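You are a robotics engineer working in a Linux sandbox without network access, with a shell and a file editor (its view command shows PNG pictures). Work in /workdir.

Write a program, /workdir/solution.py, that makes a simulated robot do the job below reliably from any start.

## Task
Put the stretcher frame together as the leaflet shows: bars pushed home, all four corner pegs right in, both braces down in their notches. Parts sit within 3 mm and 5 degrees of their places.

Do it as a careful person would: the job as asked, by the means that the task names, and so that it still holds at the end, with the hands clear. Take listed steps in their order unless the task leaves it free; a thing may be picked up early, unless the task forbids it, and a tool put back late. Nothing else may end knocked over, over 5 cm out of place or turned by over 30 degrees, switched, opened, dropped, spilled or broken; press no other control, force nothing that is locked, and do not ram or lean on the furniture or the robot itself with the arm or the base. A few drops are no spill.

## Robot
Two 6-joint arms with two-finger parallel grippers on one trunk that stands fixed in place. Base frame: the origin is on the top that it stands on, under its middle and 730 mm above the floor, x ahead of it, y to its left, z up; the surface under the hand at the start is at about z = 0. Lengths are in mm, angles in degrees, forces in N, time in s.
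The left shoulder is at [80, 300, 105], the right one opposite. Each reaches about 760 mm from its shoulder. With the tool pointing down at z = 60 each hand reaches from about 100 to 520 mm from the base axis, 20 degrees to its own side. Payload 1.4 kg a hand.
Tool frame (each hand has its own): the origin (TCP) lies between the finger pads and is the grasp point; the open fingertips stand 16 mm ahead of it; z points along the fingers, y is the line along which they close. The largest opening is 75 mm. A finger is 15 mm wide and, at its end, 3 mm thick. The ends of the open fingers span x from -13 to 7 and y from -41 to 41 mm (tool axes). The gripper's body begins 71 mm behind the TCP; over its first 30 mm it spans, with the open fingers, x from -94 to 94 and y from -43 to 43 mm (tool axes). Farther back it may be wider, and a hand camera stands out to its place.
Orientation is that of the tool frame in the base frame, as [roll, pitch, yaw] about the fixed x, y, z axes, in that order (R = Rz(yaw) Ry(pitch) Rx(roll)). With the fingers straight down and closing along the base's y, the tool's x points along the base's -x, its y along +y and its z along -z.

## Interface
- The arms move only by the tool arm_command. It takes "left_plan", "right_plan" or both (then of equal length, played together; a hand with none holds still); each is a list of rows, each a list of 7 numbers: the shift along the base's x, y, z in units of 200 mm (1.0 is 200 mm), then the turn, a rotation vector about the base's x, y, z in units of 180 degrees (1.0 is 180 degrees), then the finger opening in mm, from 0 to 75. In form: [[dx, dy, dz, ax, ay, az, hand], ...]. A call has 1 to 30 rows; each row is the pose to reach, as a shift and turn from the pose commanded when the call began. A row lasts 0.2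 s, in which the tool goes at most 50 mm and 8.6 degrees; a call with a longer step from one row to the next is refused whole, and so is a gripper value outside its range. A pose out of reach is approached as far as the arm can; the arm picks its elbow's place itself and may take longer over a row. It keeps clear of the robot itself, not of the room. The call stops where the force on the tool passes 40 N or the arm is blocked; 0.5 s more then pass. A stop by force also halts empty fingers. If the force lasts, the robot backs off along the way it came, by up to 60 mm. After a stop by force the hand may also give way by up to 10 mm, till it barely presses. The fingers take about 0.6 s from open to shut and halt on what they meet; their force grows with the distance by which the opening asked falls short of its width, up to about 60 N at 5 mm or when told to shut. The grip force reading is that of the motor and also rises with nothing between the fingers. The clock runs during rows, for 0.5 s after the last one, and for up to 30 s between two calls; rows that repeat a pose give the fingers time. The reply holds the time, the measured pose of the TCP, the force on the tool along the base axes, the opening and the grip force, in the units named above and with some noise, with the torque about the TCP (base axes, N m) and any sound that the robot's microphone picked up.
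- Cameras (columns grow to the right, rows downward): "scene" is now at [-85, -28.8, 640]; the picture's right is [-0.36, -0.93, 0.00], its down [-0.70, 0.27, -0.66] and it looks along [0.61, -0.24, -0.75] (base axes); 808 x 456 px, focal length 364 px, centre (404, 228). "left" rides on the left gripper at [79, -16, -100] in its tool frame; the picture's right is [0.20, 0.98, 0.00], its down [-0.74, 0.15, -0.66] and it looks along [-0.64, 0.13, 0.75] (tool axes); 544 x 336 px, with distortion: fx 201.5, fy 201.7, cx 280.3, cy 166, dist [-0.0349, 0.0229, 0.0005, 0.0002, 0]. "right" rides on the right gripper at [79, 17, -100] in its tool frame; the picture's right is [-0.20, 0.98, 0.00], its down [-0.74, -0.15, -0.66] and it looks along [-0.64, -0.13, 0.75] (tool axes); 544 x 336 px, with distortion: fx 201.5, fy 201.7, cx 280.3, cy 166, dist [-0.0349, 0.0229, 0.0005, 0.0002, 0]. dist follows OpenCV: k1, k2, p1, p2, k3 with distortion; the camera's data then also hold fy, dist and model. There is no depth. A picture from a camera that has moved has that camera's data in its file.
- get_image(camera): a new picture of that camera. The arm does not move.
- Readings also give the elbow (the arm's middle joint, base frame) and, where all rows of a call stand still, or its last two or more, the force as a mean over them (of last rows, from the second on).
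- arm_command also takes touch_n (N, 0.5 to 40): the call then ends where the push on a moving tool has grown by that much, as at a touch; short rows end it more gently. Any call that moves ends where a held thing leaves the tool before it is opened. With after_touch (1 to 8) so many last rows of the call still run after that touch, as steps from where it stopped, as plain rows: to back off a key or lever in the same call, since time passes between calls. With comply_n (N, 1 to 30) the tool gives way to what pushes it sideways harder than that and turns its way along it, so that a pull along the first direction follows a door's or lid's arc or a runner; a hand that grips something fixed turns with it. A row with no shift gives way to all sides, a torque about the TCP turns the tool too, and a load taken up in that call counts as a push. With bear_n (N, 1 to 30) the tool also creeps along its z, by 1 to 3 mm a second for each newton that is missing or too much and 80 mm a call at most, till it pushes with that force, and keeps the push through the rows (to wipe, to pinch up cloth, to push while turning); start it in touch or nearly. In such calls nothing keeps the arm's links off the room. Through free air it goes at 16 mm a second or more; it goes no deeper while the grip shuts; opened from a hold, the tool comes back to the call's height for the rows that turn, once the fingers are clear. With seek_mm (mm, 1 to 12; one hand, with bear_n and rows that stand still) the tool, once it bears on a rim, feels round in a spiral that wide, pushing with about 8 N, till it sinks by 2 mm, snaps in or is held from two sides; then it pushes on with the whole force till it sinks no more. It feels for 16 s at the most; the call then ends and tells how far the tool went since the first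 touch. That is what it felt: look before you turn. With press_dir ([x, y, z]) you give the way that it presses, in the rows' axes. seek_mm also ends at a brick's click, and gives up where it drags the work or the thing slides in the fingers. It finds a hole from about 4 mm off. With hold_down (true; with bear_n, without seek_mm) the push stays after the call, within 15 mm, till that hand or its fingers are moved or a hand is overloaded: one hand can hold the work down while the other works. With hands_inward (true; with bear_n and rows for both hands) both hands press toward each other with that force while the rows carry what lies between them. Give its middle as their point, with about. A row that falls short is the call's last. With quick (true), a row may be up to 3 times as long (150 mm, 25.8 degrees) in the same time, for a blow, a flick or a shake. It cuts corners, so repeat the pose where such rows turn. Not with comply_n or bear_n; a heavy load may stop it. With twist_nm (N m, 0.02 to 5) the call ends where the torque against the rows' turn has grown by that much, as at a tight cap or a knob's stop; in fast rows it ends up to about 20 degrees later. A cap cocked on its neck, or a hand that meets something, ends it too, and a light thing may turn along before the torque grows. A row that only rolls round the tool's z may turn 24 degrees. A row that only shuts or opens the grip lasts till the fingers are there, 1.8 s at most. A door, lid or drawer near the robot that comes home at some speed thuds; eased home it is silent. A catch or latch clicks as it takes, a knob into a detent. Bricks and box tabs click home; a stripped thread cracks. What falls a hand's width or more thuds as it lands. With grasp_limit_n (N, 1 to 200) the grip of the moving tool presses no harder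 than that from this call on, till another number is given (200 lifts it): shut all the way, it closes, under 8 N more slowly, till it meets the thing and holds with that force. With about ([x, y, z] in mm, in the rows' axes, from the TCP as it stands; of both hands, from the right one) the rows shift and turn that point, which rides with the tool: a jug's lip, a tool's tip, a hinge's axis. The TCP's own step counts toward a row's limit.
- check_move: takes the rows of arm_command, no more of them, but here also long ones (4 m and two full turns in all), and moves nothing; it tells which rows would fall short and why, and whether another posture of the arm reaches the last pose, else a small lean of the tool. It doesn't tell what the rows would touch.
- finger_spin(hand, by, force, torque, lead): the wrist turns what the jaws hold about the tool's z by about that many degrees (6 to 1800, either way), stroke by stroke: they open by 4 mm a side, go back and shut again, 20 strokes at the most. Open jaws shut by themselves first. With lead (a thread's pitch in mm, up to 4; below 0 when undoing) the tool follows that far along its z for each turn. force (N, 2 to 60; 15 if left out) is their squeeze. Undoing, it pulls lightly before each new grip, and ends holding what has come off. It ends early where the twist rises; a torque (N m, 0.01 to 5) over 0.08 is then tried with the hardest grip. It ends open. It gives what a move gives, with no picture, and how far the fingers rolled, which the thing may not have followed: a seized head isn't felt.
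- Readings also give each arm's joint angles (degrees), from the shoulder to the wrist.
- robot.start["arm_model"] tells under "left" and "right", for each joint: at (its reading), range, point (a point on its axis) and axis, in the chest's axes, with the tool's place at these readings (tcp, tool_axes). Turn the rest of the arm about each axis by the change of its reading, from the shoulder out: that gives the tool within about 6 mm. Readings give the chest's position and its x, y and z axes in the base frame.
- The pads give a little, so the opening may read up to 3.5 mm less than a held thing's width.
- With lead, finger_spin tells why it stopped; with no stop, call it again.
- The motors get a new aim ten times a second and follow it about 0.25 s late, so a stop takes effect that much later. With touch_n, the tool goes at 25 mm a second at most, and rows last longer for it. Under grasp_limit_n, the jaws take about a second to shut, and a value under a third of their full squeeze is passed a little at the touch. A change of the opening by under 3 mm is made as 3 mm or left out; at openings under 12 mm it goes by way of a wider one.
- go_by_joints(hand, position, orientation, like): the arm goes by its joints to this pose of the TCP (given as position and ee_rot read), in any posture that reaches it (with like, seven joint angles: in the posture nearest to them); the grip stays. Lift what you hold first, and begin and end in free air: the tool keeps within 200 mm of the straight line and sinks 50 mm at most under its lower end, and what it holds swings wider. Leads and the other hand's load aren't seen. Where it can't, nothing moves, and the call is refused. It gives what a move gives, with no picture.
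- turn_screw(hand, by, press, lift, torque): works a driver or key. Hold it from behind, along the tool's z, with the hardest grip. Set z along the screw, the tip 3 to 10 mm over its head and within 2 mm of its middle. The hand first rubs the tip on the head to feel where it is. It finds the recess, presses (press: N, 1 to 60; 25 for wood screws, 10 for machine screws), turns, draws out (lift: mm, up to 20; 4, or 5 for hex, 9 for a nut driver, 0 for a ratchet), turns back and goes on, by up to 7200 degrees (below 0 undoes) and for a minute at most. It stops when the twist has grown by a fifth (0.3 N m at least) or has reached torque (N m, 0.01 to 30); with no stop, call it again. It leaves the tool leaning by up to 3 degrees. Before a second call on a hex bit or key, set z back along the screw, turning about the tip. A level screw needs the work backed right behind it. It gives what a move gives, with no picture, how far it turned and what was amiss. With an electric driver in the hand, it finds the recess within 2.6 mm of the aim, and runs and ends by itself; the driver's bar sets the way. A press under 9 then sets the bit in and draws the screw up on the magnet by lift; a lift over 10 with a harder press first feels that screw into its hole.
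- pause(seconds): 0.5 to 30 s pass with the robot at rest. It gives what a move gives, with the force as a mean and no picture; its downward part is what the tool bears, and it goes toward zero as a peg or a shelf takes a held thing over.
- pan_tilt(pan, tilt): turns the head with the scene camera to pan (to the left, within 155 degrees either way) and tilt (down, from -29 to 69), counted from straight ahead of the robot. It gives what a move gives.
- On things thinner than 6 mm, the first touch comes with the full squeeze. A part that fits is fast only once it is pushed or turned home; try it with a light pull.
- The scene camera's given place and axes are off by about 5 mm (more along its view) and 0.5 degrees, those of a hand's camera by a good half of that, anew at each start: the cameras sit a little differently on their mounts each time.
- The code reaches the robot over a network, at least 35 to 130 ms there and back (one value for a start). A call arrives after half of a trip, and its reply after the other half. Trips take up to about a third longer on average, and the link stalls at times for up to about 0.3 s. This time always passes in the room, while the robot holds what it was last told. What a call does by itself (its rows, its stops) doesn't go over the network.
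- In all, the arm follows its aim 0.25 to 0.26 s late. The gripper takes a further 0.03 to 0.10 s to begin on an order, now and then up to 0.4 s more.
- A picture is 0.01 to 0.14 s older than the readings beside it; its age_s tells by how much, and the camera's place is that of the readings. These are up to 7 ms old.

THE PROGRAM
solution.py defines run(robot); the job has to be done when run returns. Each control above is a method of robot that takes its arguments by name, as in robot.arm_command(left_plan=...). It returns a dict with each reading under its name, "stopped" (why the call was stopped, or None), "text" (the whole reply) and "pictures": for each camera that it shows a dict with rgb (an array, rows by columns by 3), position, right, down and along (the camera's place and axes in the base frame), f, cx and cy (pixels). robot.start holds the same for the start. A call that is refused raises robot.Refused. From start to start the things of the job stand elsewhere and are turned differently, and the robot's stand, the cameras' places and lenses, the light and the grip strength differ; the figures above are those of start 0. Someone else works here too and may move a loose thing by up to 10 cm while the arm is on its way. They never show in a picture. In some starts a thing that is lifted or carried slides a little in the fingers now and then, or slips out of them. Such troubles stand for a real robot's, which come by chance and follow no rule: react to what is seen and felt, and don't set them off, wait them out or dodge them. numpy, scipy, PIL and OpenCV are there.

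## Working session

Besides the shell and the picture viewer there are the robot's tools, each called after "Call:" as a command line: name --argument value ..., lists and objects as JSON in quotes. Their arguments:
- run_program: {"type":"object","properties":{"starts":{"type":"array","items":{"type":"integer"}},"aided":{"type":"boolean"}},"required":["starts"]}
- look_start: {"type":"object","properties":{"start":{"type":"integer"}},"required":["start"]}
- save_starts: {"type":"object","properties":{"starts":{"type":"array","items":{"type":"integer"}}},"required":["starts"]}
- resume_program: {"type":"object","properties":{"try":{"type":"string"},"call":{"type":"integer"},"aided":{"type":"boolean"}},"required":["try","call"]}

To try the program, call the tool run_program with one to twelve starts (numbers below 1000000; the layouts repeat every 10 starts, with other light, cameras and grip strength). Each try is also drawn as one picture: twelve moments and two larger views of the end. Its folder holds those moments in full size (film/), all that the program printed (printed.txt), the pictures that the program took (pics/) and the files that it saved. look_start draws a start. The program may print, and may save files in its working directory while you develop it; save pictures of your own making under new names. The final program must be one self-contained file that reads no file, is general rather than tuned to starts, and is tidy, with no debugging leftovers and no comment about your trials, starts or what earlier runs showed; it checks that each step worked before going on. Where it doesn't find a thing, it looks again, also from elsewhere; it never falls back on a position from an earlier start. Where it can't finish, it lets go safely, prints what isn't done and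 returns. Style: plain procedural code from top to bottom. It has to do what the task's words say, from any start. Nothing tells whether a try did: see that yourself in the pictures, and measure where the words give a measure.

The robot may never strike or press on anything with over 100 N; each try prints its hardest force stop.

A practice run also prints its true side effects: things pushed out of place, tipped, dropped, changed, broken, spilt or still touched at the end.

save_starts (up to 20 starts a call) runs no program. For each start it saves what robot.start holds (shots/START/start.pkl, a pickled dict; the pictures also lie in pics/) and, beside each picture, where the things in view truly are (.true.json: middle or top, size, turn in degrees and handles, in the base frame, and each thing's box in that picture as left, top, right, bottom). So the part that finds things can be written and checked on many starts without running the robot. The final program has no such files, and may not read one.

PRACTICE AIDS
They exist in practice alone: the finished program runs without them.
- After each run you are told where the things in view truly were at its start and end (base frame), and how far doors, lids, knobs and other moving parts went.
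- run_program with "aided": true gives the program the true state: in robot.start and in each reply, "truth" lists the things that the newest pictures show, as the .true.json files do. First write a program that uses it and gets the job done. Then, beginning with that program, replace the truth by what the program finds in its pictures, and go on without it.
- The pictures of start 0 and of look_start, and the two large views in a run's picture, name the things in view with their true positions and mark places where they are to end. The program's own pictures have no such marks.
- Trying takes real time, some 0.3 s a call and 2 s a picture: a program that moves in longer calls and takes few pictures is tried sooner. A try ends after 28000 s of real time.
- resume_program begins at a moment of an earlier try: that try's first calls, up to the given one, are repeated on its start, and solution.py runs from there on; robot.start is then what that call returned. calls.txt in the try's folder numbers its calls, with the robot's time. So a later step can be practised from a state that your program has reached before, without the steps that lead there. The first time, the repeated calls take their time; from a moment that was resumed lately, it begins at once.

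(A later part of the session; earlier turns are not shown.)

Call:
run_program --starts '[160,161,162,163,164,166,170,177,185,188,195,199]'

```text
start 160: the program ran to its end; ended at 914 s after 559 calls; force stops 0; side effects: none; picture: runs/059_start160/film.png
truly, at the start (base frame, mm): long stretcher bar middle [250.0, -305.0, 23.0], turned 90.0 degrees; long stretcher bar middle [375.0, -680.0, 23.0], turned -179.0 degrees; short stretcher bar middle [385.0, -530.0, 23.0], turned 88.0 degrees; short stretcher bar middle [365.0, -80.0, 23.0], turned 92.0 degrees; short cross brace middle [375.0, -605.0, 18.0], turned 180.0 degrees; long cross brace middle [375.0, -5.0, 18.0], turned 180.0 degrees; corner peg middle [460.0, 80.0, 32.0], turned 90.0 degrees; corner peg middle [410.0, 80.0, 32.0], turned 90.0 degrees; corner peg middle [360.0, 80.0, 32.0], turned 90.0 degrees; corner peg middle [310.0, 80.0, 32.0], turned 90.0 degrees; leaflet middle [17.0, -629.0, 133.0], turned 89.0 degrees; peg holder middle [385.0, 80.0, 24.0], turned 90.0 degrees; work board middle [375.0, -305.0, 6.0], turned 90.0 degrees
truly, at the end (base frame, mm): long stretcher bar middle [249.0, -305.0, 23.0], turned 90.0 degrees; long stretcher bar middle [453.0, -305.0, 23.0], turned 90.0 degrees; short stretcher bar middle [351.0, -437.0, 23.0], turned 90.0 degrees; short stretcher bar middle [350.0, -173.0, 23.0], turned 90.0 degrees; short cross brace middle [351.0, -306.0, 28.0], turned 180.0 degrees; long cross brace middle [351.0, -306.0, 28.0], turned 90.0 degrees; corner peg middle [453.0, -437.0, 30.0], turned 27.0 degrees; corner peg middle [452.0, -173.0, 30.0], turned 59.0 degrees; corner peg middle [249.0, -437.0, 30.0], turned 3.0 degrees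; corner peg middle [248.0, -173.0, 30.0], turned 66.0 degrees; peg holder middle [386.0, 81.0, 24.0], turned 89.0 degrees; work board middle [375.0, -305.0, 6.0], turned 90.0 degrees; leaflet middle [17.0, -629.0, 133.0], turned 89.0 degrees
[558] The frame is together.

start 161: the program ran to its end; ended at 1037 s after 599 calls; force stops 0; side effects: none; picture: runs/059_start161/film.png
truly, at the start (base frame, mm): long stretcher bar middle [251.0, -314.0, 23.0], turned 89.0 degrees; long stretcher bar middle [369.0, -691.0, 23.0], turned 180.0 degrees; short stretcher bar middle [382.0, -542.0, 23.0], turned 87.0 degrees; short stretcher bar middle [371.0, -91.0, 23.0], turned 91.0 degrees; short cross brace middle [371.0, -616.0, 18.0], turned 179.0 degrees; long cross brace middle [382.0, -16.0, 18.0], turned 179.0 degrees; corner peg middle [469.0, 67.0, 32.0], turned 89.0 degrees; corner peg middle [419.0, 68.0, 32.0], turned 89.0 degrees; corner peg middle [369.0, 69.0, 32.0], turned 89.0 degrees; corner peg middle [319.0, 70.0, 32.0], turned 89.0 degrees; work board middle [376.0, -316.0, 6.0], turned 89.0 degrees; peg holder middle [394.0, 68.0, 24.0], turned 89.0 degrees
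truly, at the end (base frame, mm): long stretcher bar middle [250.0, -316.0, 23.0], turned 89.0 degrees; long stretcher bar middle [454.0, -321.0, 23.0], turned 88.0 degrees; short stretcher bar middle [349.0, -450.0, 23.0], turned 89.0 degrees; short stretcher bar middle [355.0, -185.0, 23.0], turned 89.0 degrees; short cross brace middle [352.0, -319.0, 28.0], turned 179.0 degrees; long cross brace middle [352.0, -319.0, 28.0], turned 89.0 degrees; corner peg middle [451.0, -453.0, 30.0], turned 27.0 degrees; corner peg middle [457.0, -189.0, 30.0], turned 73.0 degrees; corner peg middle [246.0, -447.0, 30.0], turned 5.0 degrees; corner peg middle [253.0, -183.0, 30.0], turned 73.0 degrees; peg holder middle [396.0, 69.0, 24.0], turned 90.0 degrees; work board middle [376.0, -316.0, 6.0], turned 89.0 degrees; leaflet middle [24.0, -613.0, 133.0], turned 89.0 degrees
[598] The frame is together.

start 162: the program ran to its end; ended at 1036 s after 624 calls; force stops 0; side effects: none; picture: runs/059_start162/film.png
truly, at the start (base frame, mm): long stretcher bar middle [254.0, -312.0, 23.0], turned 90.0 degrees; long stretcher bar middle [382.0, -686.0, 23.0], turned -179.0 degrees; short stretcher bar middle [391.0, -536.0, 23.0], turned 88.0 degrees; short stretcher bar middle [368.0, -86.0, 23.0], turned 92.0 degrees; short cross brace middle [381.0, -611.0, 18.0], turned -180.0 degrees; long cross brace middle [377.0, -11.0, 18.0], turned -180.0 degrees; corner peg middle [462.0, 75.0, 32.0], turned 90.0 degrees; corner peg middle [412.0, 75.0, 32.0], turned 90.0 degrees; corner peg middle [362.0, 74.0, 32.0], turned 90.0 degrees; corner peg middle [312.0, 74.0, 32.0], turned 90.0 degrees; work board middle [379.0, -311.0, 6.0], turned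 90.0 degrees; peg holder middle [387.0, 74.0, 24.0], turned 90.0 degrees
truly, at the end (base frame, mm): long stretcher bar middle [254.0, -313.0, 23.0], turned 91.0 degrees; long stretcher bar middle [458.0, -311.0, 23.0], turned 91.0 degrees; short stretcher bar middle [357.0, -444.0, 23.0], turned 91.0 degrees; short stretcher bar middle [354.0, -180.0, 23.0], turned 91.0 degrees; short cross brace middle [355.0, -312.0, 28.0], turned -179.0 degrees; long cross brace middle [355.0, -313.0, 28.0], turned 91.0 degrees; corner peg middle [459.0, -443.0, 30.0], turned 24.0 degrees; corner peg middle [456.0, -179.0, 30.0], turned 47.0 degrees; corner peg middle [255.0, -445.0, 30.0], turned 4.0 degrees; corner peg middle [252.0, -181.0, 30.0], turned 75.0 degrees; peg holder middle [389.0, 76.0, 24.0], turned 90.0 degrees; work board middle [379.0, -311.0, 6.0], turned 90.0 degrees; leaflet middle [45.0, -623.0, 133.0], turned 84.0 degrees
[16] Trouble: the short bar isn't where it was
[27] found S0 [366.2 -79.7   2.5] -> [ 422.6 -153.2    4.6] 12.0 [-267.9 -254.1 -205.2  132.3 -104.6 -123.6]
[623] The frame is together.

start 163: the program ran to its end; ended at 1000 s after 599 calls; force stops 0; side effects: none; picture: runs/059_start163/film.png
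truly, at the start (base frame, mm): long stretcher bar middle [250.0, -305.0, 23.0], turned 90.0 degrees; long stretcher bar middle [375.0, -680.0, 23.0], turned -179.0 degrees; short stretcher bar middle [385.0, -530.0, 23.0], turned 88.0 degrees; short stretcher bar middle [365.0, -80.0, 23.0], turned 92.0 degrees; short cross brace middle [375.0, -605.0, 18.0], turned 180.0 degrees; long cross brace middle [375.0, -5.0, 18.0], turned 180.0 degrees; corner peg middle [460.0, 80.0, 32.0], turned 90.0 degrees; corner peg middle [410.0, 80.0, 32.0], turned 90.0 degrees; corner peg middle [360.0, 80.0, 32.0], turned 90.0 degrees; corner peg middle [310.0, 80.0, 32.0], turned 90.0 degrees; work board middle [375.0, -305.0, 6.0], turned 90.0 degrees; peg holder middle [385.0, 80.0, 24.0], turned 90.0 degrees
truly, at the end (base frame, mm): long stretcher bar middle [249.0, -310.0, 23.0], turned 90.0 degrees; long stretcher bar middle [453.0, -309.0, 23.0], turned 90.0 degrees; short stretcher bar middle [351.0, -441.0, 23.0], turned 90.0 degrees; short stretcher bar middle [351.0, -178.0, 23.0], turned 90.0 degrees; short cross brace middle [351.0, -310.0, 28.0], turned -180.0 degrees; long cross brace middle [351.0, -310.0, 28.0], turned 90.0 degrees; corner peg middle [454.0, -441.0, 30.0], turned 27.0 degrees; corner peg middle [453.0, -177.0, 30.0], turned 60.0 degrees; corner peg middle [250.0, -442.0, 30.0], turned 4.0 degrees; corner peg middle [249.0, -178.0, 30.0], turned 75.0 degrees; peg holder middle [388.0, 83.0, 24.0], turned 91.0 degrees; work board middle [375.0, -305.0, 6.0], turned 90.0 degrees; leaflet middle [65.0, -661.0, 133.0], turned 95.0 degrees
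[598] The frame is together.

start 164: the program ran to its end; ended at 998 s after 600 calls; force stops 0; side effects: none; picture: runs/059_start164/film.png
truly, at the start (base frame, mm): long stretcher bar middle [250.0, -305.0, 23.0], turned 90.0 degrees; long stretcher bar middle [375.0, -680.0, 23.0], turned -179.0 degrees; short stretcher bar middle [385.0, -530.0, 23.0], turned 88.0 degrees; short stretcher bar middle [365.0, -80.0, 23.0], turned 92.0 degrees; short cross brace middle [375.0, -605.0, 18.0], turned 180.0 degrees; long cross brace middle [375.0, -5.0, 18.0], turned 180.0 degrees; corner peg middle [460.0, 80.0, 32.0], turned 90.0 degrees; corner peg middle [410.0, 80.0, 32.0], turned 90.0 degrees; corner peg middle [360.0, 80.0, 32.0], turned 90.0 degrees; corner peg middle [310.0, 80.0, 32.0], turned 90.0 degrees; work board middle [375.0, -305.0, 6.0], turned 90.0 degrees; peg holder middle [385.0, 80.0, 24.0], turned 90.0 degrees
truly, at the end (base frame, mm): long stretcher bar middle [250.0, -306.0, 23.0], turned 90.0 degrees; long stretcher bar middle [454.0, -305.0, 23.0], turned 90.0 degrees; short stretcher bar middle [352.0, -437.0, 23.0], turned 90.0 degrees; short stretcher bar middle [351.0, -173.0, 23.0], turned 90.0 degrees; short cross brace middle [351.0, -306.0, 28.0], turned -180.0 degrees; long cross brace middle [351.0, -306.0, 28.0], turned 90.0 degrees; corner peg middle [454.0, -437.0, 30.0], turned 27.0 degrees; corner peg middle [453.0, -173.0, 30.0], turned 63.0 degrees; corner peg middle [250.0, -438.0, 30.0], turned 4.0 degrees; corner peg middle [249.0, -174.0, 30.0], turned 66.0 degrees; peg holder middle [389.0, 79.0, 24.0], turned 89.0 degrees; work board middle [375.0, -305.0, 6.0], turned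 90.0 degrees; leaflet middle [23.0, -642.0, 133.0], turned 96.0 degrees
[599] The frame is together.

start 166: the program ran to its end; ended at 1118 s after 701 calls; force stops 0; side effects: none; picture: runs/059_start166/film.png
truly, at the start (base frame, mm): long stretcher bar middle [249.0, -296.0, 23.0], turned 91.0 degrees; long stretcher bar middle [380.0, -669.0, 23.0], turned -178.0 degrees; short stretcher bar middle [387.0, -519.0, 23.0], turned 89.0 degrees; short stretcher bar middle [360.0, -69.0, 23.0], turned 93.0 degrees; short cross brace middle [379.0, -594.0, 18.0], turned -179.0 degrees; long cross brace middle [369.0, 6.0, 18.0], turned -179.0 degrees; corner peg middle [452.0, 93.0, 32.0], turned 91.0 degrees; corner peg middle [402.0, 92.0, 32.0], turned 91.0 degrees; corner peg middle [352.0, 91.0, 32.0], turned 91.0 degrees; corner peg middle [302.0, 90.0, 32.0], turned 91.0 degrees; work board middle [374.0, -294.0, 6.0], turned 91.0 degrees; peg holder middle [377.0, 91.0, 24.0], turned 91.0 degrees
truly, at the end (base frame, mm): long stretcher bar middle [246.0, -298.0, 23.0], turned 91.0 degrees; long stretcher bar middle [451.0, -294.0, 23.0], turned 91.0 degrees; short stretcher bar middle [350.0, -428.0, 23.0], turned 91.0 degrees; short stretcher bar middle [346.0, -164.0, 23.0], turned 91.0 degrees; short cross brace middle [348.0, -297.0, 28.0], turned -179.0 degrees; long cross brace middle [348.0, -297.0, 28.0], turned 91.0 degrees; corner peg middle [453.0, -426.0, 30.0], turned 23.0 degrees; corner peg middle [448.0, -162.0, 30.0], turned 56.0 degrees; corner peg middle [249.0, -430.0, 30.0], turned 7.0 degrees; corner peg middle [244.0, -166.0, 30.0], turned 74.0 degrees; peg holder middle [378.0, 93.0,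 24.0], turned 91.0 degrees; work board middle [374.0, -294.0, 6.0], turned 91.0 degrees; leaflet middle [39.0, -645.0, 133.0], turned 84.0 degrees
[700] The frame is together.

start 170: the program ran to its end; ended at 933 s after 545 calls; force stops 0; side effects: none; picture: runs/059_start170/film.png
truly, at the start (base frame, mm): long stretcher bar middle [250.0, -305.0, 23.0], turned 90.0 degrees; long stretcher bar middle [375.0, -680.0, 23.0], turned -179.0 degrees; short stretcher bar middle [385.0, -530.0, 23.0], turned 88.0 degrees; short stretcher bar middle [365.0, -80.0, 23.0], turned 92.0 degrees; short cross brace middle [375.0, -605.0, 18.0], turned 180.0 degrees; long cross brace middle [375.0, -5.0, 18.0], turned 180.0 degrees; corner peg middle [460.0, 80.0, 32.0], turned 90.0 degrees; corner peg middle [410.0, 80.0, 32.0], turned 90.0 degrees; corner peg middle [360.0, 80.0, 32.0], turned 90.0 degrees; corner peg middle [310.0, 80.0, 32.0], turned 90.0 degrees; leaflet middle [17.0, -629.0, 133.0], turned 89.0 degrees; peg holder middle [385.0, 80.0, 24.0], turned 90.0 degrees; work board middle [375.0, -305.0, 6.0], turned 90.0 degrees
truly, at the end (base frame, mm): long stretcher bar middle [248.0, -306.0, 23.0], turned 90.0 degrees; long stretcher bar middle [452.0, -307.0, 23.0], turned 90.0 degrees; short stretcher bar middle [349.0, -438.0, 23.0], turned 90.0 degrees; short stretcher bar middle [351.0, -174.0, 23.0], turned 90.0 degrees; short cross brace middle [350.0, -307.0, 28.0], turned 180.0 degrees; long cross brace middle [350.0, -307.0, 28.0], turned 90.0 degrees; corner peg middle [452.0, -439.0, 30.0], turned 27.0 degrees; corner peg middle [453.0, -175.0, 30.0], turned 60.0 degrees; corner peg middle [248.0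, -438.0, 30.0], turned 3.0 degrees; corner peg middle [249.0, -173.0, 30.0], turned 70.0 degrees; peg holder middle [385.0, 80.0, 24.0], turned 90.0 degrees; work board middle [375.0, -305.0, 6.0], turned 90.0 degrees; leaflet middle [17.0, -629.0, 133.0], turned 89.0 degrees
[544] The frame is together.

start 177: the program ran to its end; ended at 1020 s after 596 calls; force stops 0; side effects: none; picture: runs/059_start177/film.png
truly, at the start (base frame, mm): long stretcher bar middle [247.0, -304.0, 23.0], turned 90.0 degrees; long stretcher bar middle [372.0, -679.0, 23.0], turned -179.0 degrees; short stretcher bar middle [382.0, -529.0, 23.0], turned 88.0 degrees; short stretcher bar middle [363.0, -79.0, 23.0], turned 92.0 degrees; short cross brace middle [372.0, -604.0, 18.0], turned 180.0 degrees; long cross brace middle [373.0, -4.0, 18.0], turned 180.0 degrees; corner peg middle [458.0, 80.0, 32.0], turned 90.0 degrees; corner peg middle [408.0, 81.0, 32.0], turned 90.0 degrees; corner peg middle [358.0, 81.0, 32.0], turned 90.0 degrees; corner peg middle [308.0, 81.0, 32.0], turned 90.0 degrees; leaflet middle [29.0, -624.0, 133.0], turned 78.0 degrees; peg holder middle [383.0, 81.0, 24.0], turned 90.0 degrees; work board middle [372.0, -304.0, 6.0], turned 90.0 degrees
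truly, at the end (base frame, mm): long stretcher bar middle [245.0, -306.0, 23.0], turned 90.0 degrees; long stretcher bar middle [449.0, -305.0, 23.0], turned 90.0 degrees; short stretcher bar middle [348.0, -437.0, 23.0], turned 90.0 degrees; short stretcher bar middle [347.0, -173.0, 23.0], turned 90.0 degrees; short cross brace middle [348.0, -306.0, 28.0], turned -180.0 degrees; long cross brace middle [348.0, -306.0, 28.0], turned 90.0 degrees; corner peg middle [450.0, -437.0, 30.0], turned 25.0 degrees; corner peg middle [449.0, -173.0, 30.0], turned 59.0 degrees; corner peg middle [245.0, -438.0, 30.0], turned 9.0 degrees; corner peg middle [245.0, -174.0, 30.0], turned 75.0 degrees; peg holder middle [383.0, 82.0, 24.0], turned 90.0 degrees; work board middle [372.0, -304.0, 6.0], turned 90.0 degrees; leaflet middle [29.0, -624.0, 133.0], turned 78.0 degrees
[595] The frame is together.

start 185: the program ran to its end; ended at 1745 s after 1040 calls; force stops 0; side effects: none; picture: runs/059_start185/film.png
truly, at the start (base frame, mm): long stretcher bar middle [306.0, -292.0, 23.0], turned 90.0 degrees; long stretcher bar middle [433.0, -666.0, 23.0], turned -179.0 degrees; short stretcher bar middle [442.0, -516.0, 23.0], turned 88.0 degrees; short stretcher bar middle [419.0, -66.0, 23.0], turned 92.0 degrees; short cross brace middle [433.0, -591.0, 18.0], turned -180.0 degrees; long cross brace middle [428.0, 9.0, 18.0], turned -180.0 degrees; corner peg middle [513.0, 94.0, 32.0], turned 90.0 degrees; corner peg middle [463.0, 94.0, 32.0], turned 90.0 degrees; corner peg middle [413.0, 93.0, 32.0], turned 90.0 degrees; corner peg middle [363.0, 93.0, 32.0], turned 90.0 degrees; leaflet middle [83.0, -636.0, 133.0], turned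 101.0 degrees; peg holder middle [438.0, 94.0, 24.0], turned 90.0 degrees; work board middle [431.0, -291.0, 6.0], turned 90.0 degrees
truly, at the end (base frame, mm): long stretcher bar middle [273.0, -293.0, 23.0], turned 90.0 degrees; long stretcher bar middle [477.0, -294.0, 23.0], turned 90.0 degrees; short stretcher bar middle [375.0, -425.0, 23.0], turned 90.0 degrees; short stretcher bar middle [375.0, -161.0, 23.0], turned 90.0 degrees; short cross brace middle [375.0, -294.0, 28.0], turned 180.0 degrees; long cross brace middle [376.0, -294.0, 28.0], turned 90.0 degrees; corner peg middle [477.0, -425.0, 30.0], turned 40.0 degrees; corner peg middle [477.0, -161.0, 30.0], turned 45.0 degrees; corner peg middle [274.0, -425.0, 30.0], turned 15.0 degrees; corner peg middle [274.0, -161.0, 30.0], turned 75.0 degrees; peg holder middle [440.0, 98.0, 24.0], turned 92.0 degrees; leaflet middle [83.0, -636.0, 133.0], turned 101.0 degrees; work board middle [431.0, -291.0, 6.0], turned 90.0 degrees
[29] Trouble: the right arm stopped: what it held has slipped out
[41] found A [ 313.  -301.4  -89.4] -> [ 314.6 -299.4  -88.7] 12.0 [ 205.1 -162.8 -179.8  203.5 -158.2 -155.1]
[765] Trouble: the short brace isn't down
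[851] Trouble: the right arm stopped: what it held has slipped out
[863] found lb [ 436.    -0.6 -179.6] -> [436.7   0.3 179.9] 12.0 [146.7 -16.4 -33.  146.7 -16.4 -32.9]
[1039] The frame is together.

start 188: the program ran to its end; ended at 1258 s after 736 calls; force stops 0; side effects: none; picture: runs/059_start188/film.png
truly, at the start (base frame, mm): long stretcher bar middle [296.0, -297.0, 23.0], turned 90.0 degrees; long stretcher bar middle [424.0, -671.0, 23.0], turned -179.0 degrees; short stretcher bar middle [433.0, -521.0, 23.0], turned 88.0 degrees; short stretcher bar middle [410.0, -71.0, 23.0], turned 92.0 degrees; short cross brace middle [424.0, -596.0, 18.0], turned -180.0 degrees; long cross brace middle [419.0, 4.0, 18.0], turned -180.0 degrees; corner peg middle [503.0, 89.0, 32.0], turned 90.0 degrees; corner peg middle [453.0, 89.0, 32.0], turned 90.0 degrees; corner peg middle [403.0, 89.0, 32.0], turned 90.0 degrees; corner peg middle [353.0, 88.0, 32.0], turned 90.0 degrees; leaflet middle [65.0, -634.0, 133.0], turned 94.0 degrees; peg holder middle [428.0, 89.0, 24.0], turned 90.0 degrees; work board middle [421.0, -296.0, 6.0], turned 90.0 degrees; tape measure middle [-145.0, -885.0, 33.0], turned -70.0 degrees
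truly, at the end (base frame, mm): long stretcher bar middle [265.0, -296.0, 23.0], turned 90.0 degrees; long stretcher bar middle [470.0, -296.0, 23.0], turned 90.0 degrees; short stretcher bar middle [367.0, -428.0, 23.0], turned 90.0 degrees; short stretcher bar middle [368.0, -163.0, 23.0], turned 90.0 degrees; short cross brace middle [368.0, -297.0, 28.0], turned 180.0 degrees; long cross brace middle [368.0, -297.0, 28.0], turned 90.0 degrees; corner peg middle [469.0, -428.0, 30.0], turned 29.0 degrees; corner peg middle [470.0, -164.0, 30.0], turned 67.0 degrees; corner peg middle [265.0, -428.0, 30.0], turned 14.0 degrees; corner peg middle [266.0, -164.0, 30.0], turned 75.0 degrees; peg holder middle [433.0, 91.0, 24.0], turned 90.0 degrees; leaflet middle [65.0, -634.0, 133.0], turned 94.0 degrees; work board middle [421.0, -296.0, 6.0], turned 90.0 degrees
[145] Trouble: the short bar isn't where it was
[156] found S1 [ 441.2 -512.7   -1. ] -> [ 482.1 -460.8    6.3] 12.0 [-149.4 -160.5 -142.8   97.1  -47.7  -44.9]
[657] Trouble: the right arm stopped: what it held has slipped out
[668] found lb [ 421.9   13.1 -178.6] -> [ 419.1   14.5 -179.2] 12.0 [128.6 -14.7 -23.2 128.6 -12.8 -26.3]
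[735] The frame is together.

start 195: the program ran to its end; ended at 1273 s after 785 calls; force stops 0; side effects: none; picture: runs/059_start195/film.png
truly, at the start (base frame, mm): long stretcher bar middle [306.0, -292.0, 23.0], turned 90.0 degrees; long stretcher bar middle [433.0, -666.0, 23.0], turned -179.0 degrees; short stretcher bar middle [442.0, -516.0, 23.0], turned 88.0 degrees; short stretcher bar middle [419.0, -66.0, 23.0], turned 92.0 degrees; short cross brace middle [433.0, -591.0, 18.0], turned -180.0 degrees; long cross brace middle [428.0, 9.0, 18.0], turned -180.0 degrees; corner peg middle [513.0, 94.0, 32.0], turned 90.0 degrees; corner peg middle [463.0, 94.0, 32.0], turned 90.0 degrees; corner peg middle [413.0, 93.0, 32.0], turned 90.0 degrees; corner peg middle [363.0, 93.0, 32.0], turned 90.0 degrees; leaflet middle [83.0, -636.0, 133.0], turned 101.0 degrees; peg holder middle [438.0, 94.0, 24.0], turned 90.0 degrees; work board middle [431.0, -291.0, 6.0], turned 90.0 degrees
truly, at the end (base frame, mm): long stretcher bar middle [275.0, -292.0, 23.0], turned 90.0 degrees; long stretcher bar middle [479.0, -291.0, 23.0], turned 90.0 degrees; short stretcher bar middle [377.0, -424.0, 23.0], turned 90.0 degrees; short stretcher bar middle [376.0, -159.0, 23.0], turned 90.0 degrees; short cross brace middle [377.0, -292.0, 28.0], turned -180.0 degrees; long cross brace middle [377.0, -293.0, 28.0], turned 90.0 degrees; corner peg middle [479.0, -423.0, 30.0], turned 33.0 degrees; corner peg middle [478.0, -159.0, 30.0], turned 65.0 degrees; corner peg middle [276.0, -424.0, 30.0], turned 16.0 degrees; corner peg middle [275.0, -160.0, 30.0], turned 75.0 degrees; peg holder middle [442.0, 94.0, 24.0], turned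 90.0 degrees; leaflet middle [83.0, -636.0, 133.0], turned 101.0 degrees; work board middle [431.0, -291.0, 6.0], turned 90.0 degrees
[346] found sb [ 434.9 -592.7    0.3] -> [ 484.8 -544.4    4. ] 12.0 [-129.8 -160.  -154.   107.6  -54.7  -64.9]
[784] The frame is together.

start 199: the program ran to its end; ended at 940 s after 555 calls; force stops 0; side effects: none; picture: runs/059_start199/film.png
truly, at the start (base frame, mm): long stretcher bar middle [250.0, -305.0, 23.0], turned 90.0 degrees; long stretcher bar middle [375.0, -680.0, 23.0], turned -179.0 degrees; short stretcher bar middle [385.0, -530.0, 23.0], turned 88.0 degrees; short stretcher bar middle [365.0, -80.0, 23.0], turned 92.0 degrees; short cross brace middle [375.0, -605.0, 18.0], turned 180.0 degrees; long cross brace middle [375.0, -5.0, 18.0], turned 180.0 degrees; corner peg middle [460.0, 80.0, 32.0], turned 90.0 degrees; corner peg middle [410.0, 80.0, 32.0], turned 90.0 degrees; corner peg middle [360.0, 80.0, 32.0], turned 90.0 degrees; corner peg middle [310.0, 80.0, 32.0], turned 90.0 degrees; leaflet middle [45.0, -662.0, 133.0], turned 88.0 degrees; peg holder middle [385.0, 80.0, 24.0], turned 90.0 degrees; work board middle [375.0, -305.0, 6.0], turned 90.0 degrees
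truly, at the end (base frame, mm): long stretcher bar middle [250.0, -307.0, 23.0], turned 90.0 degrees; long stretcher bar middle [454.0, -307.0, 23.0], turned 90.0 degrees; short stretcher bar middle [351.0, -439.0, 23.0], turned 90.0 degrees; short stretcher bar middle [352.0, -175.0, 23.0], turned 90.0 degrees; short cross brace middle [352.0, -307.0, 28.0], turned 180.0 degrees; long cross brace middle [352.0, -308.0, 28.0], turned 90.0 degrees; corner peg middle [453.0, -439.0, 30.0], turned 26.0 degrees; corner peg middle [454.0, -175.0, 30.0], turned 56.0 degrees; corner peg middle [249.0, -439.0, 30.0], turned 1.0 degrees; corner peg middle [250.0, -175.0, 30.0], turned 66.0 degrees; peg holder middle [386.0, 82.0, 24.0], turned 90.0 degrees; work board middle [375.0, -305.0, 6.0], turned 90.0 degrees; leaflet middle [45.0, -662.0, 133.0], turned 88.0 degrees
[16] Trouble: the short bar isn't where it was
[27] found S0 [363.1 -85.7   2. ] -> [ 421.9 -166.3  -10.6] 12.0 [-253.  -229.1 -200.9  160.6  -87.4  -91.1]
[554] The frame is together.
```

```bash
cd /workdir; grep -v "look \[" runs/059_start185/looks.txt | sed -n '/short brace isn.t down/,$p' | cut -c1-200 | head -90
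```

```text
[716] STEP the short brace isn't down
[720] frame A [ 282.7 -300.3  -90. ] S0 [0.68, -0.21, -0.17] S1 [0.21, -0.55, -0.14] B [0.33, 0.5, -0.15]
[720] gaps [ 0.1 -0.2  0.3  0.5] [ 0.7  0.2  0.2 -0.1] 0.3
[746] caught [-1.9  0.3  0.3  0.2  0.9  0.1] [-0.2  1.4  0.9  2.2  1.5 -0.5]
[756] short brace [ 1.9  0.2 -0.2  1.9  0.2  1.9] frame moved [ 0.7 -0.8 -0.2]
[763] frame A [ 282.5 -300.7  -90. ] S0 [0.66, -0.08, -0.41] S1 [-0.13, -0.95, -0.48] B [1.8, 0.62, -0.41] sb [5.45, -1.04, -0.57]
[763] front [ 5.2  0.  -0.8  5.2 -0.2  0.2] lap 5.19
[765] frame A [ 281.8 -300.9  -89.9] S0 [1.7, -0.22, -0.37] S1 [0.31, -0.77, -0.58] B [2.18, 1.52, -0.71] sb [5.84, -1.15, -0.66]
[765] side [ 4.8  0.1  0.6  4.8 -0.1 -0.2] lap 4.84
[765] Trouble: the short brace isn't down
[774] STEP the short brace isn't down
[778] frame A [ 282.  -301.1  -89.9] S0 [0.85, -0.06, -0.35] S1 [-0.01, -0.97, -0.46] B [1.67, 0.89, -0.5] sb [5.51, -1.15, -0.6]
[778] gaps [0.6 1.  0.2 0.1] [ 0.8  1.2 -0.  -0.2] 1.7
[801] frame A [ 281.1 -301.4  -89.8] S0 [-0.07, -0.16, -0.32] S1 [-0.23, -1.09, -0.48] B [1.78, -0.26, -0.11] sb [5.33, -1.03, -0.61]
[801] gaps [0.4 1.  0.2 0.2] [-0.1  0.1 -0.2 -0.3] 1.8
[825] short brace [-0.8 -0.5 -0.2 -0.8  0.8 -0.1] frame moved [-0.2 -0.6  0.1]
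[832] frame A [ 281.  -302.7  -90.1] S0 [-0.15, 0.78, -0.04] S1 [-0.28, -0.2, -0.13] B [0.33, -0.21, -0.25] sb [-0.64, -0.05, -0.13]
[832] front [-0.4  0.2 -1.4 -0.4  0.1 -0.7] lap -0.43
[834] frame A [ 280.6 -302.7  -90.1] S0 [0.24, 0.71, 0.09] S1 [0.11, 0.03, -0.11] B [0.42, 0.43, -0.35] sb [-0.86, -0.27, -0.13]
[834] side [-1.  -0.   0.  -1.  -0.1 -0.4] lap -1.03
[834] STEP the long brace isn't down
[838] frame A [ 281.  -302.8  -90.1] S0 [-0.03, 0.82, 0.02] S1 [-0.24, -0.25, -0.13] B [0.33, 0.01, -0.31] sb [-1.27, -0.3, -0.12]
[838] gaps [0.8 1.2 0.  0.2] [-0.   0.8 -0.2 -0.5] 0.3
[850] lap -1.22 aside -5.2 hand 34
[851] Trouble: the right arm stopped: what it held has slipped out
[863] found lb [ 436.    -0.6 -179.6] -> [436.7   0.3 179.9] 12.0 [146.7 -16.4 -33.  146.7 -16.4 -32.9]
[871] STEP the long brace isn't down
[875] frame A [ 281.2 -302.8  -90.1] S0 [-0.13, 0.83, -0.01] S1 [-0.22, -0.11, -0.05] B [0.19, -0.09, -0.18] sb [-1.32, -0.13, -0.02]
[875] gaps [0.8 1.  0.  0. ] [-0.1  0.5 -0.2 -0.3] 0.2
[892] lap -1.17 aside -5.2 hand 34
[904] caught [ 0.1  2.5 -0.1  0.8 -0.3  0.1] [ 0.4  0.9  1.2 -1.5 -2.5  0.8]
[940] frame A [ 281.6 -302.9  -90.1] S0 [0.35, 1.21, -0.11] S1 [0.56, 0.04, -0.01] B [-0.02, -0.01, -0.11] sb [0.47, 0.18, -0.12] lb [-6.81, 0.85, 0.05]
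[940] front [-6.6  0.4  0.6 -6.7  0.4  8.7] lap 0.01
[963] frame A [ 281.1 -303.6  -90. ] S0 [1.18, 1.07, -0.16] S1 [0.18, -0.04, -0.07] B [0.06, 0.03, -0.22] sb [0.31, -0.17, -0.24] lb [-0.8, 0.91, -0.05]
[963] front [-0.9 -0.1  0.6 -1.   0.6  8.5] lap -0.36
[975] lap -0.27 aside 4.7 hand -32
[997] frame A [ 280.  -303.7  -89.9] S0 [-0.29, 0.72, -0.01] S1 [-0.34, -0.14, -0.1] B [0.31, -0.23, -0.27] sb [-0.29, -0.37, -0.2] lb [-5.41, -0.17, -0.11]
[997] front [-5.7  0.4 -0.  -5.9 -0.1  9. ] lap 0.03
[1036] frame A [ 280.8 -304.1  -90. ] S0 [-0.21, 0.88, -0.01] S1 [0.52, -0.08, -0.07] B [-0.1, -0.01, -0.26] sb [0.6, -0.64, 0.03] lb [0.93, 0.39, -0.09]
[1036] front [ 0.3  0.8 -0.1  0.3 -0.3 -0.5] lap 0.45
[1038] frame A [ 280.7 -304.2  -90. ] S0 [0.18, 0.81, 0.11] S1 [1.13, 0.16, -0.03] B [-0.27, 0.49, -0.29] sb [0.44, -0.51, 0.02] lb [0.71, 0.53, -0.13]
[1038] side [ 0.2  0.7 -0.3  0.2 -0.9 -0.4] lap -0.21
[1039] The frame is together.
```

```bash
cd /workdir; cp -r src bak/src_059_ok12; ./mkfinal; python3 dev/lint.py | cut -c1-150; grep -n -i -E "open\(|pickle|truth|imwrite|start ?[0-9]|trial|earlier run|NAME\(|xyy|Log" solution.py | grep -v "log brightness\|np.log"; grep -n "print(" solution.py; sed -n '/^def touch_pose/,/^def way_out/p' solution.py; python3 -m pyflakes solution.py 2>&1 | head; md5sum solution.py; cp solution.py bak/final_060.py
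```

```text
2048 solution.py
unused global run
default unused true_up most_skew
longest [(132, 1782), (132, 1689), (132, 1510), (132, 1378), (131, 1542), (131, 974), (131, 847), (131, 347), (131, 338), (131, 179), (131, 165), (131
674:            trial = np.linalg.solve((J * used).T @ (J * used) + .05 * np.eye(6), (J * used).T @ miss)
675:            unsure = np.array([.08, .11, .13, .08, .06, .08]) * friction(arm.q) * used * np.where(trial * arm.way > 0, 1, 1.6)
676:            cost = ((miss - J @ trial) ** 2).sum() + ((J * unsure) ** 2).sum()
678:                best, step = cost, trial
880:            stripes = sum(cv2.morphologyEx(cv2.dilate(dark, np.ones((3, 3))), cv2.MORPH_OPEN, np.ones(line))
2015:            print("Trouble:", trouble)
2036:            print("Trouble:", trouble)
2043:        print(f"Nothing is done: {trouble}.")
2048:    print(f"Not done: {'; '.join(left)}." if left else "The frame is together.")
def touch_pose(arm, frame, tips, stroke):
    """The tool's pose in a frame, the fingertips so high over its origin, from which the arm can make the stroke."""
    for tilt, flip in product(range(0, 41, 10), (np.eye(4), HALF_TURN)):
        tool = frame @ flip @ grasp_pose(0, tilt, tips)
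        if reach_to(arm, lifted(tool, 15), tool, pose(stroke) @ tool) > 2:
            return inverse(frame) @ tool
    raise Trouble("a part is out of reach")


def check_shifted(work, part, shift):
    """Looks where a part lies that should have gone about so far."""
    part.pose = pose(shift) @ part.pose
    lay_flat(part)
    unsettle([part], 6, 2)
    rise(work)
    look(work, part)


def draw_along(work, part, stroke):
    """Draws a part over the board with the fingertips on its middle; they slip, so it follows only part of the way."""
    touch = touch_pose(work.arm, part.pose, floor_under([part], part.pose[None, :3, 3])[0] - part.pose[2, 3], stroke)
    approach(work, lambda: lifted(part.pose @ touch, 2), [part], SIZES[part.kind][1] - 14, 12, ROUGH)
    sink(work, 9)
    glide(work.arm, pose(stroke) @ lifted(part.pose @ touch, -7), 2, False)
    check_shifted(work, part, stroke / 2)


def tip_over(work, part):
    """Tips a part that stands on its edge onto its underside; a close look at its notch tells which side that is."""
    arm, (_, width, height) = work.arm, SIZES[part.kind]
    look_from(work, place_of(part.pose, height / 2 * Z))
    look(work, part)
    ways = [replace(part, pose=part.pose @ T) for T in (np.eye(4), pose(height * Z, turn(X, 180)))]
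    view = new_hand_view(arm)
    part.pose = max(ways, key=lambda way: tally([view], [work.board] + others_than(work, part), [way])[0]).pose
    beside = lambda: flat_pose(*place_of(part.pose, (height + 10) * Z)[:2], BOARD_TOP, yaw_of(part.pose))
    stroke = -(height + width) * part.pose[:3, 2]
    touch = touch_pose(arm, beside(), width - 6, stroke)
    approach(work, lambda: beside() @ touch, [part], 0, 12, ROUGH)
    glide(arm, pose(stroke) @ beside() @ touch, 2.5, False)
    check_shifted(work, part, stroke / 2)


def way_out(work, part, fits):
python3.13: No module named pyflakes
ddeadd0d32bd90bbd79a5549b1384ad8  solution.py
```

```bash
cd /workdir; sed -i 's/\btrial\b/moves/g' src/40_arm.py; grep -n "moves" src/40_arm.py; ./mkfinal; awk 'length>132' solution.py; python3 dev/lint.py | cut -c1-100; md5sum solution.py; cp solution.py bak/final_060.py
```

```text
218:            moves = np.linalg.solve((J * used).T @ (J * used) + .05 * np.eye(6), (J * used).T @ miss)
219:            unsure = np.array([.08, .11, .13, .08, .06, .08]) * friction(arm.q) * used * np.where(moves * arm.way > 0, 1, 1.6)
220:            cost = ((miss - J @ moves) ** 2).sum() + ((J * unsure) ** 2).sum()
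222:                best, step = cost, moves
2048 solution.py
unused global run
default unused true_up most_skew
longest [(132, 1782), (132, 1689), (132, 1510), (132, 1378), (131, 1542), (131, 974), (131, 847), (1
033f17e6f3ad006f9f7bfe3fce1b89a2  solution.py
```

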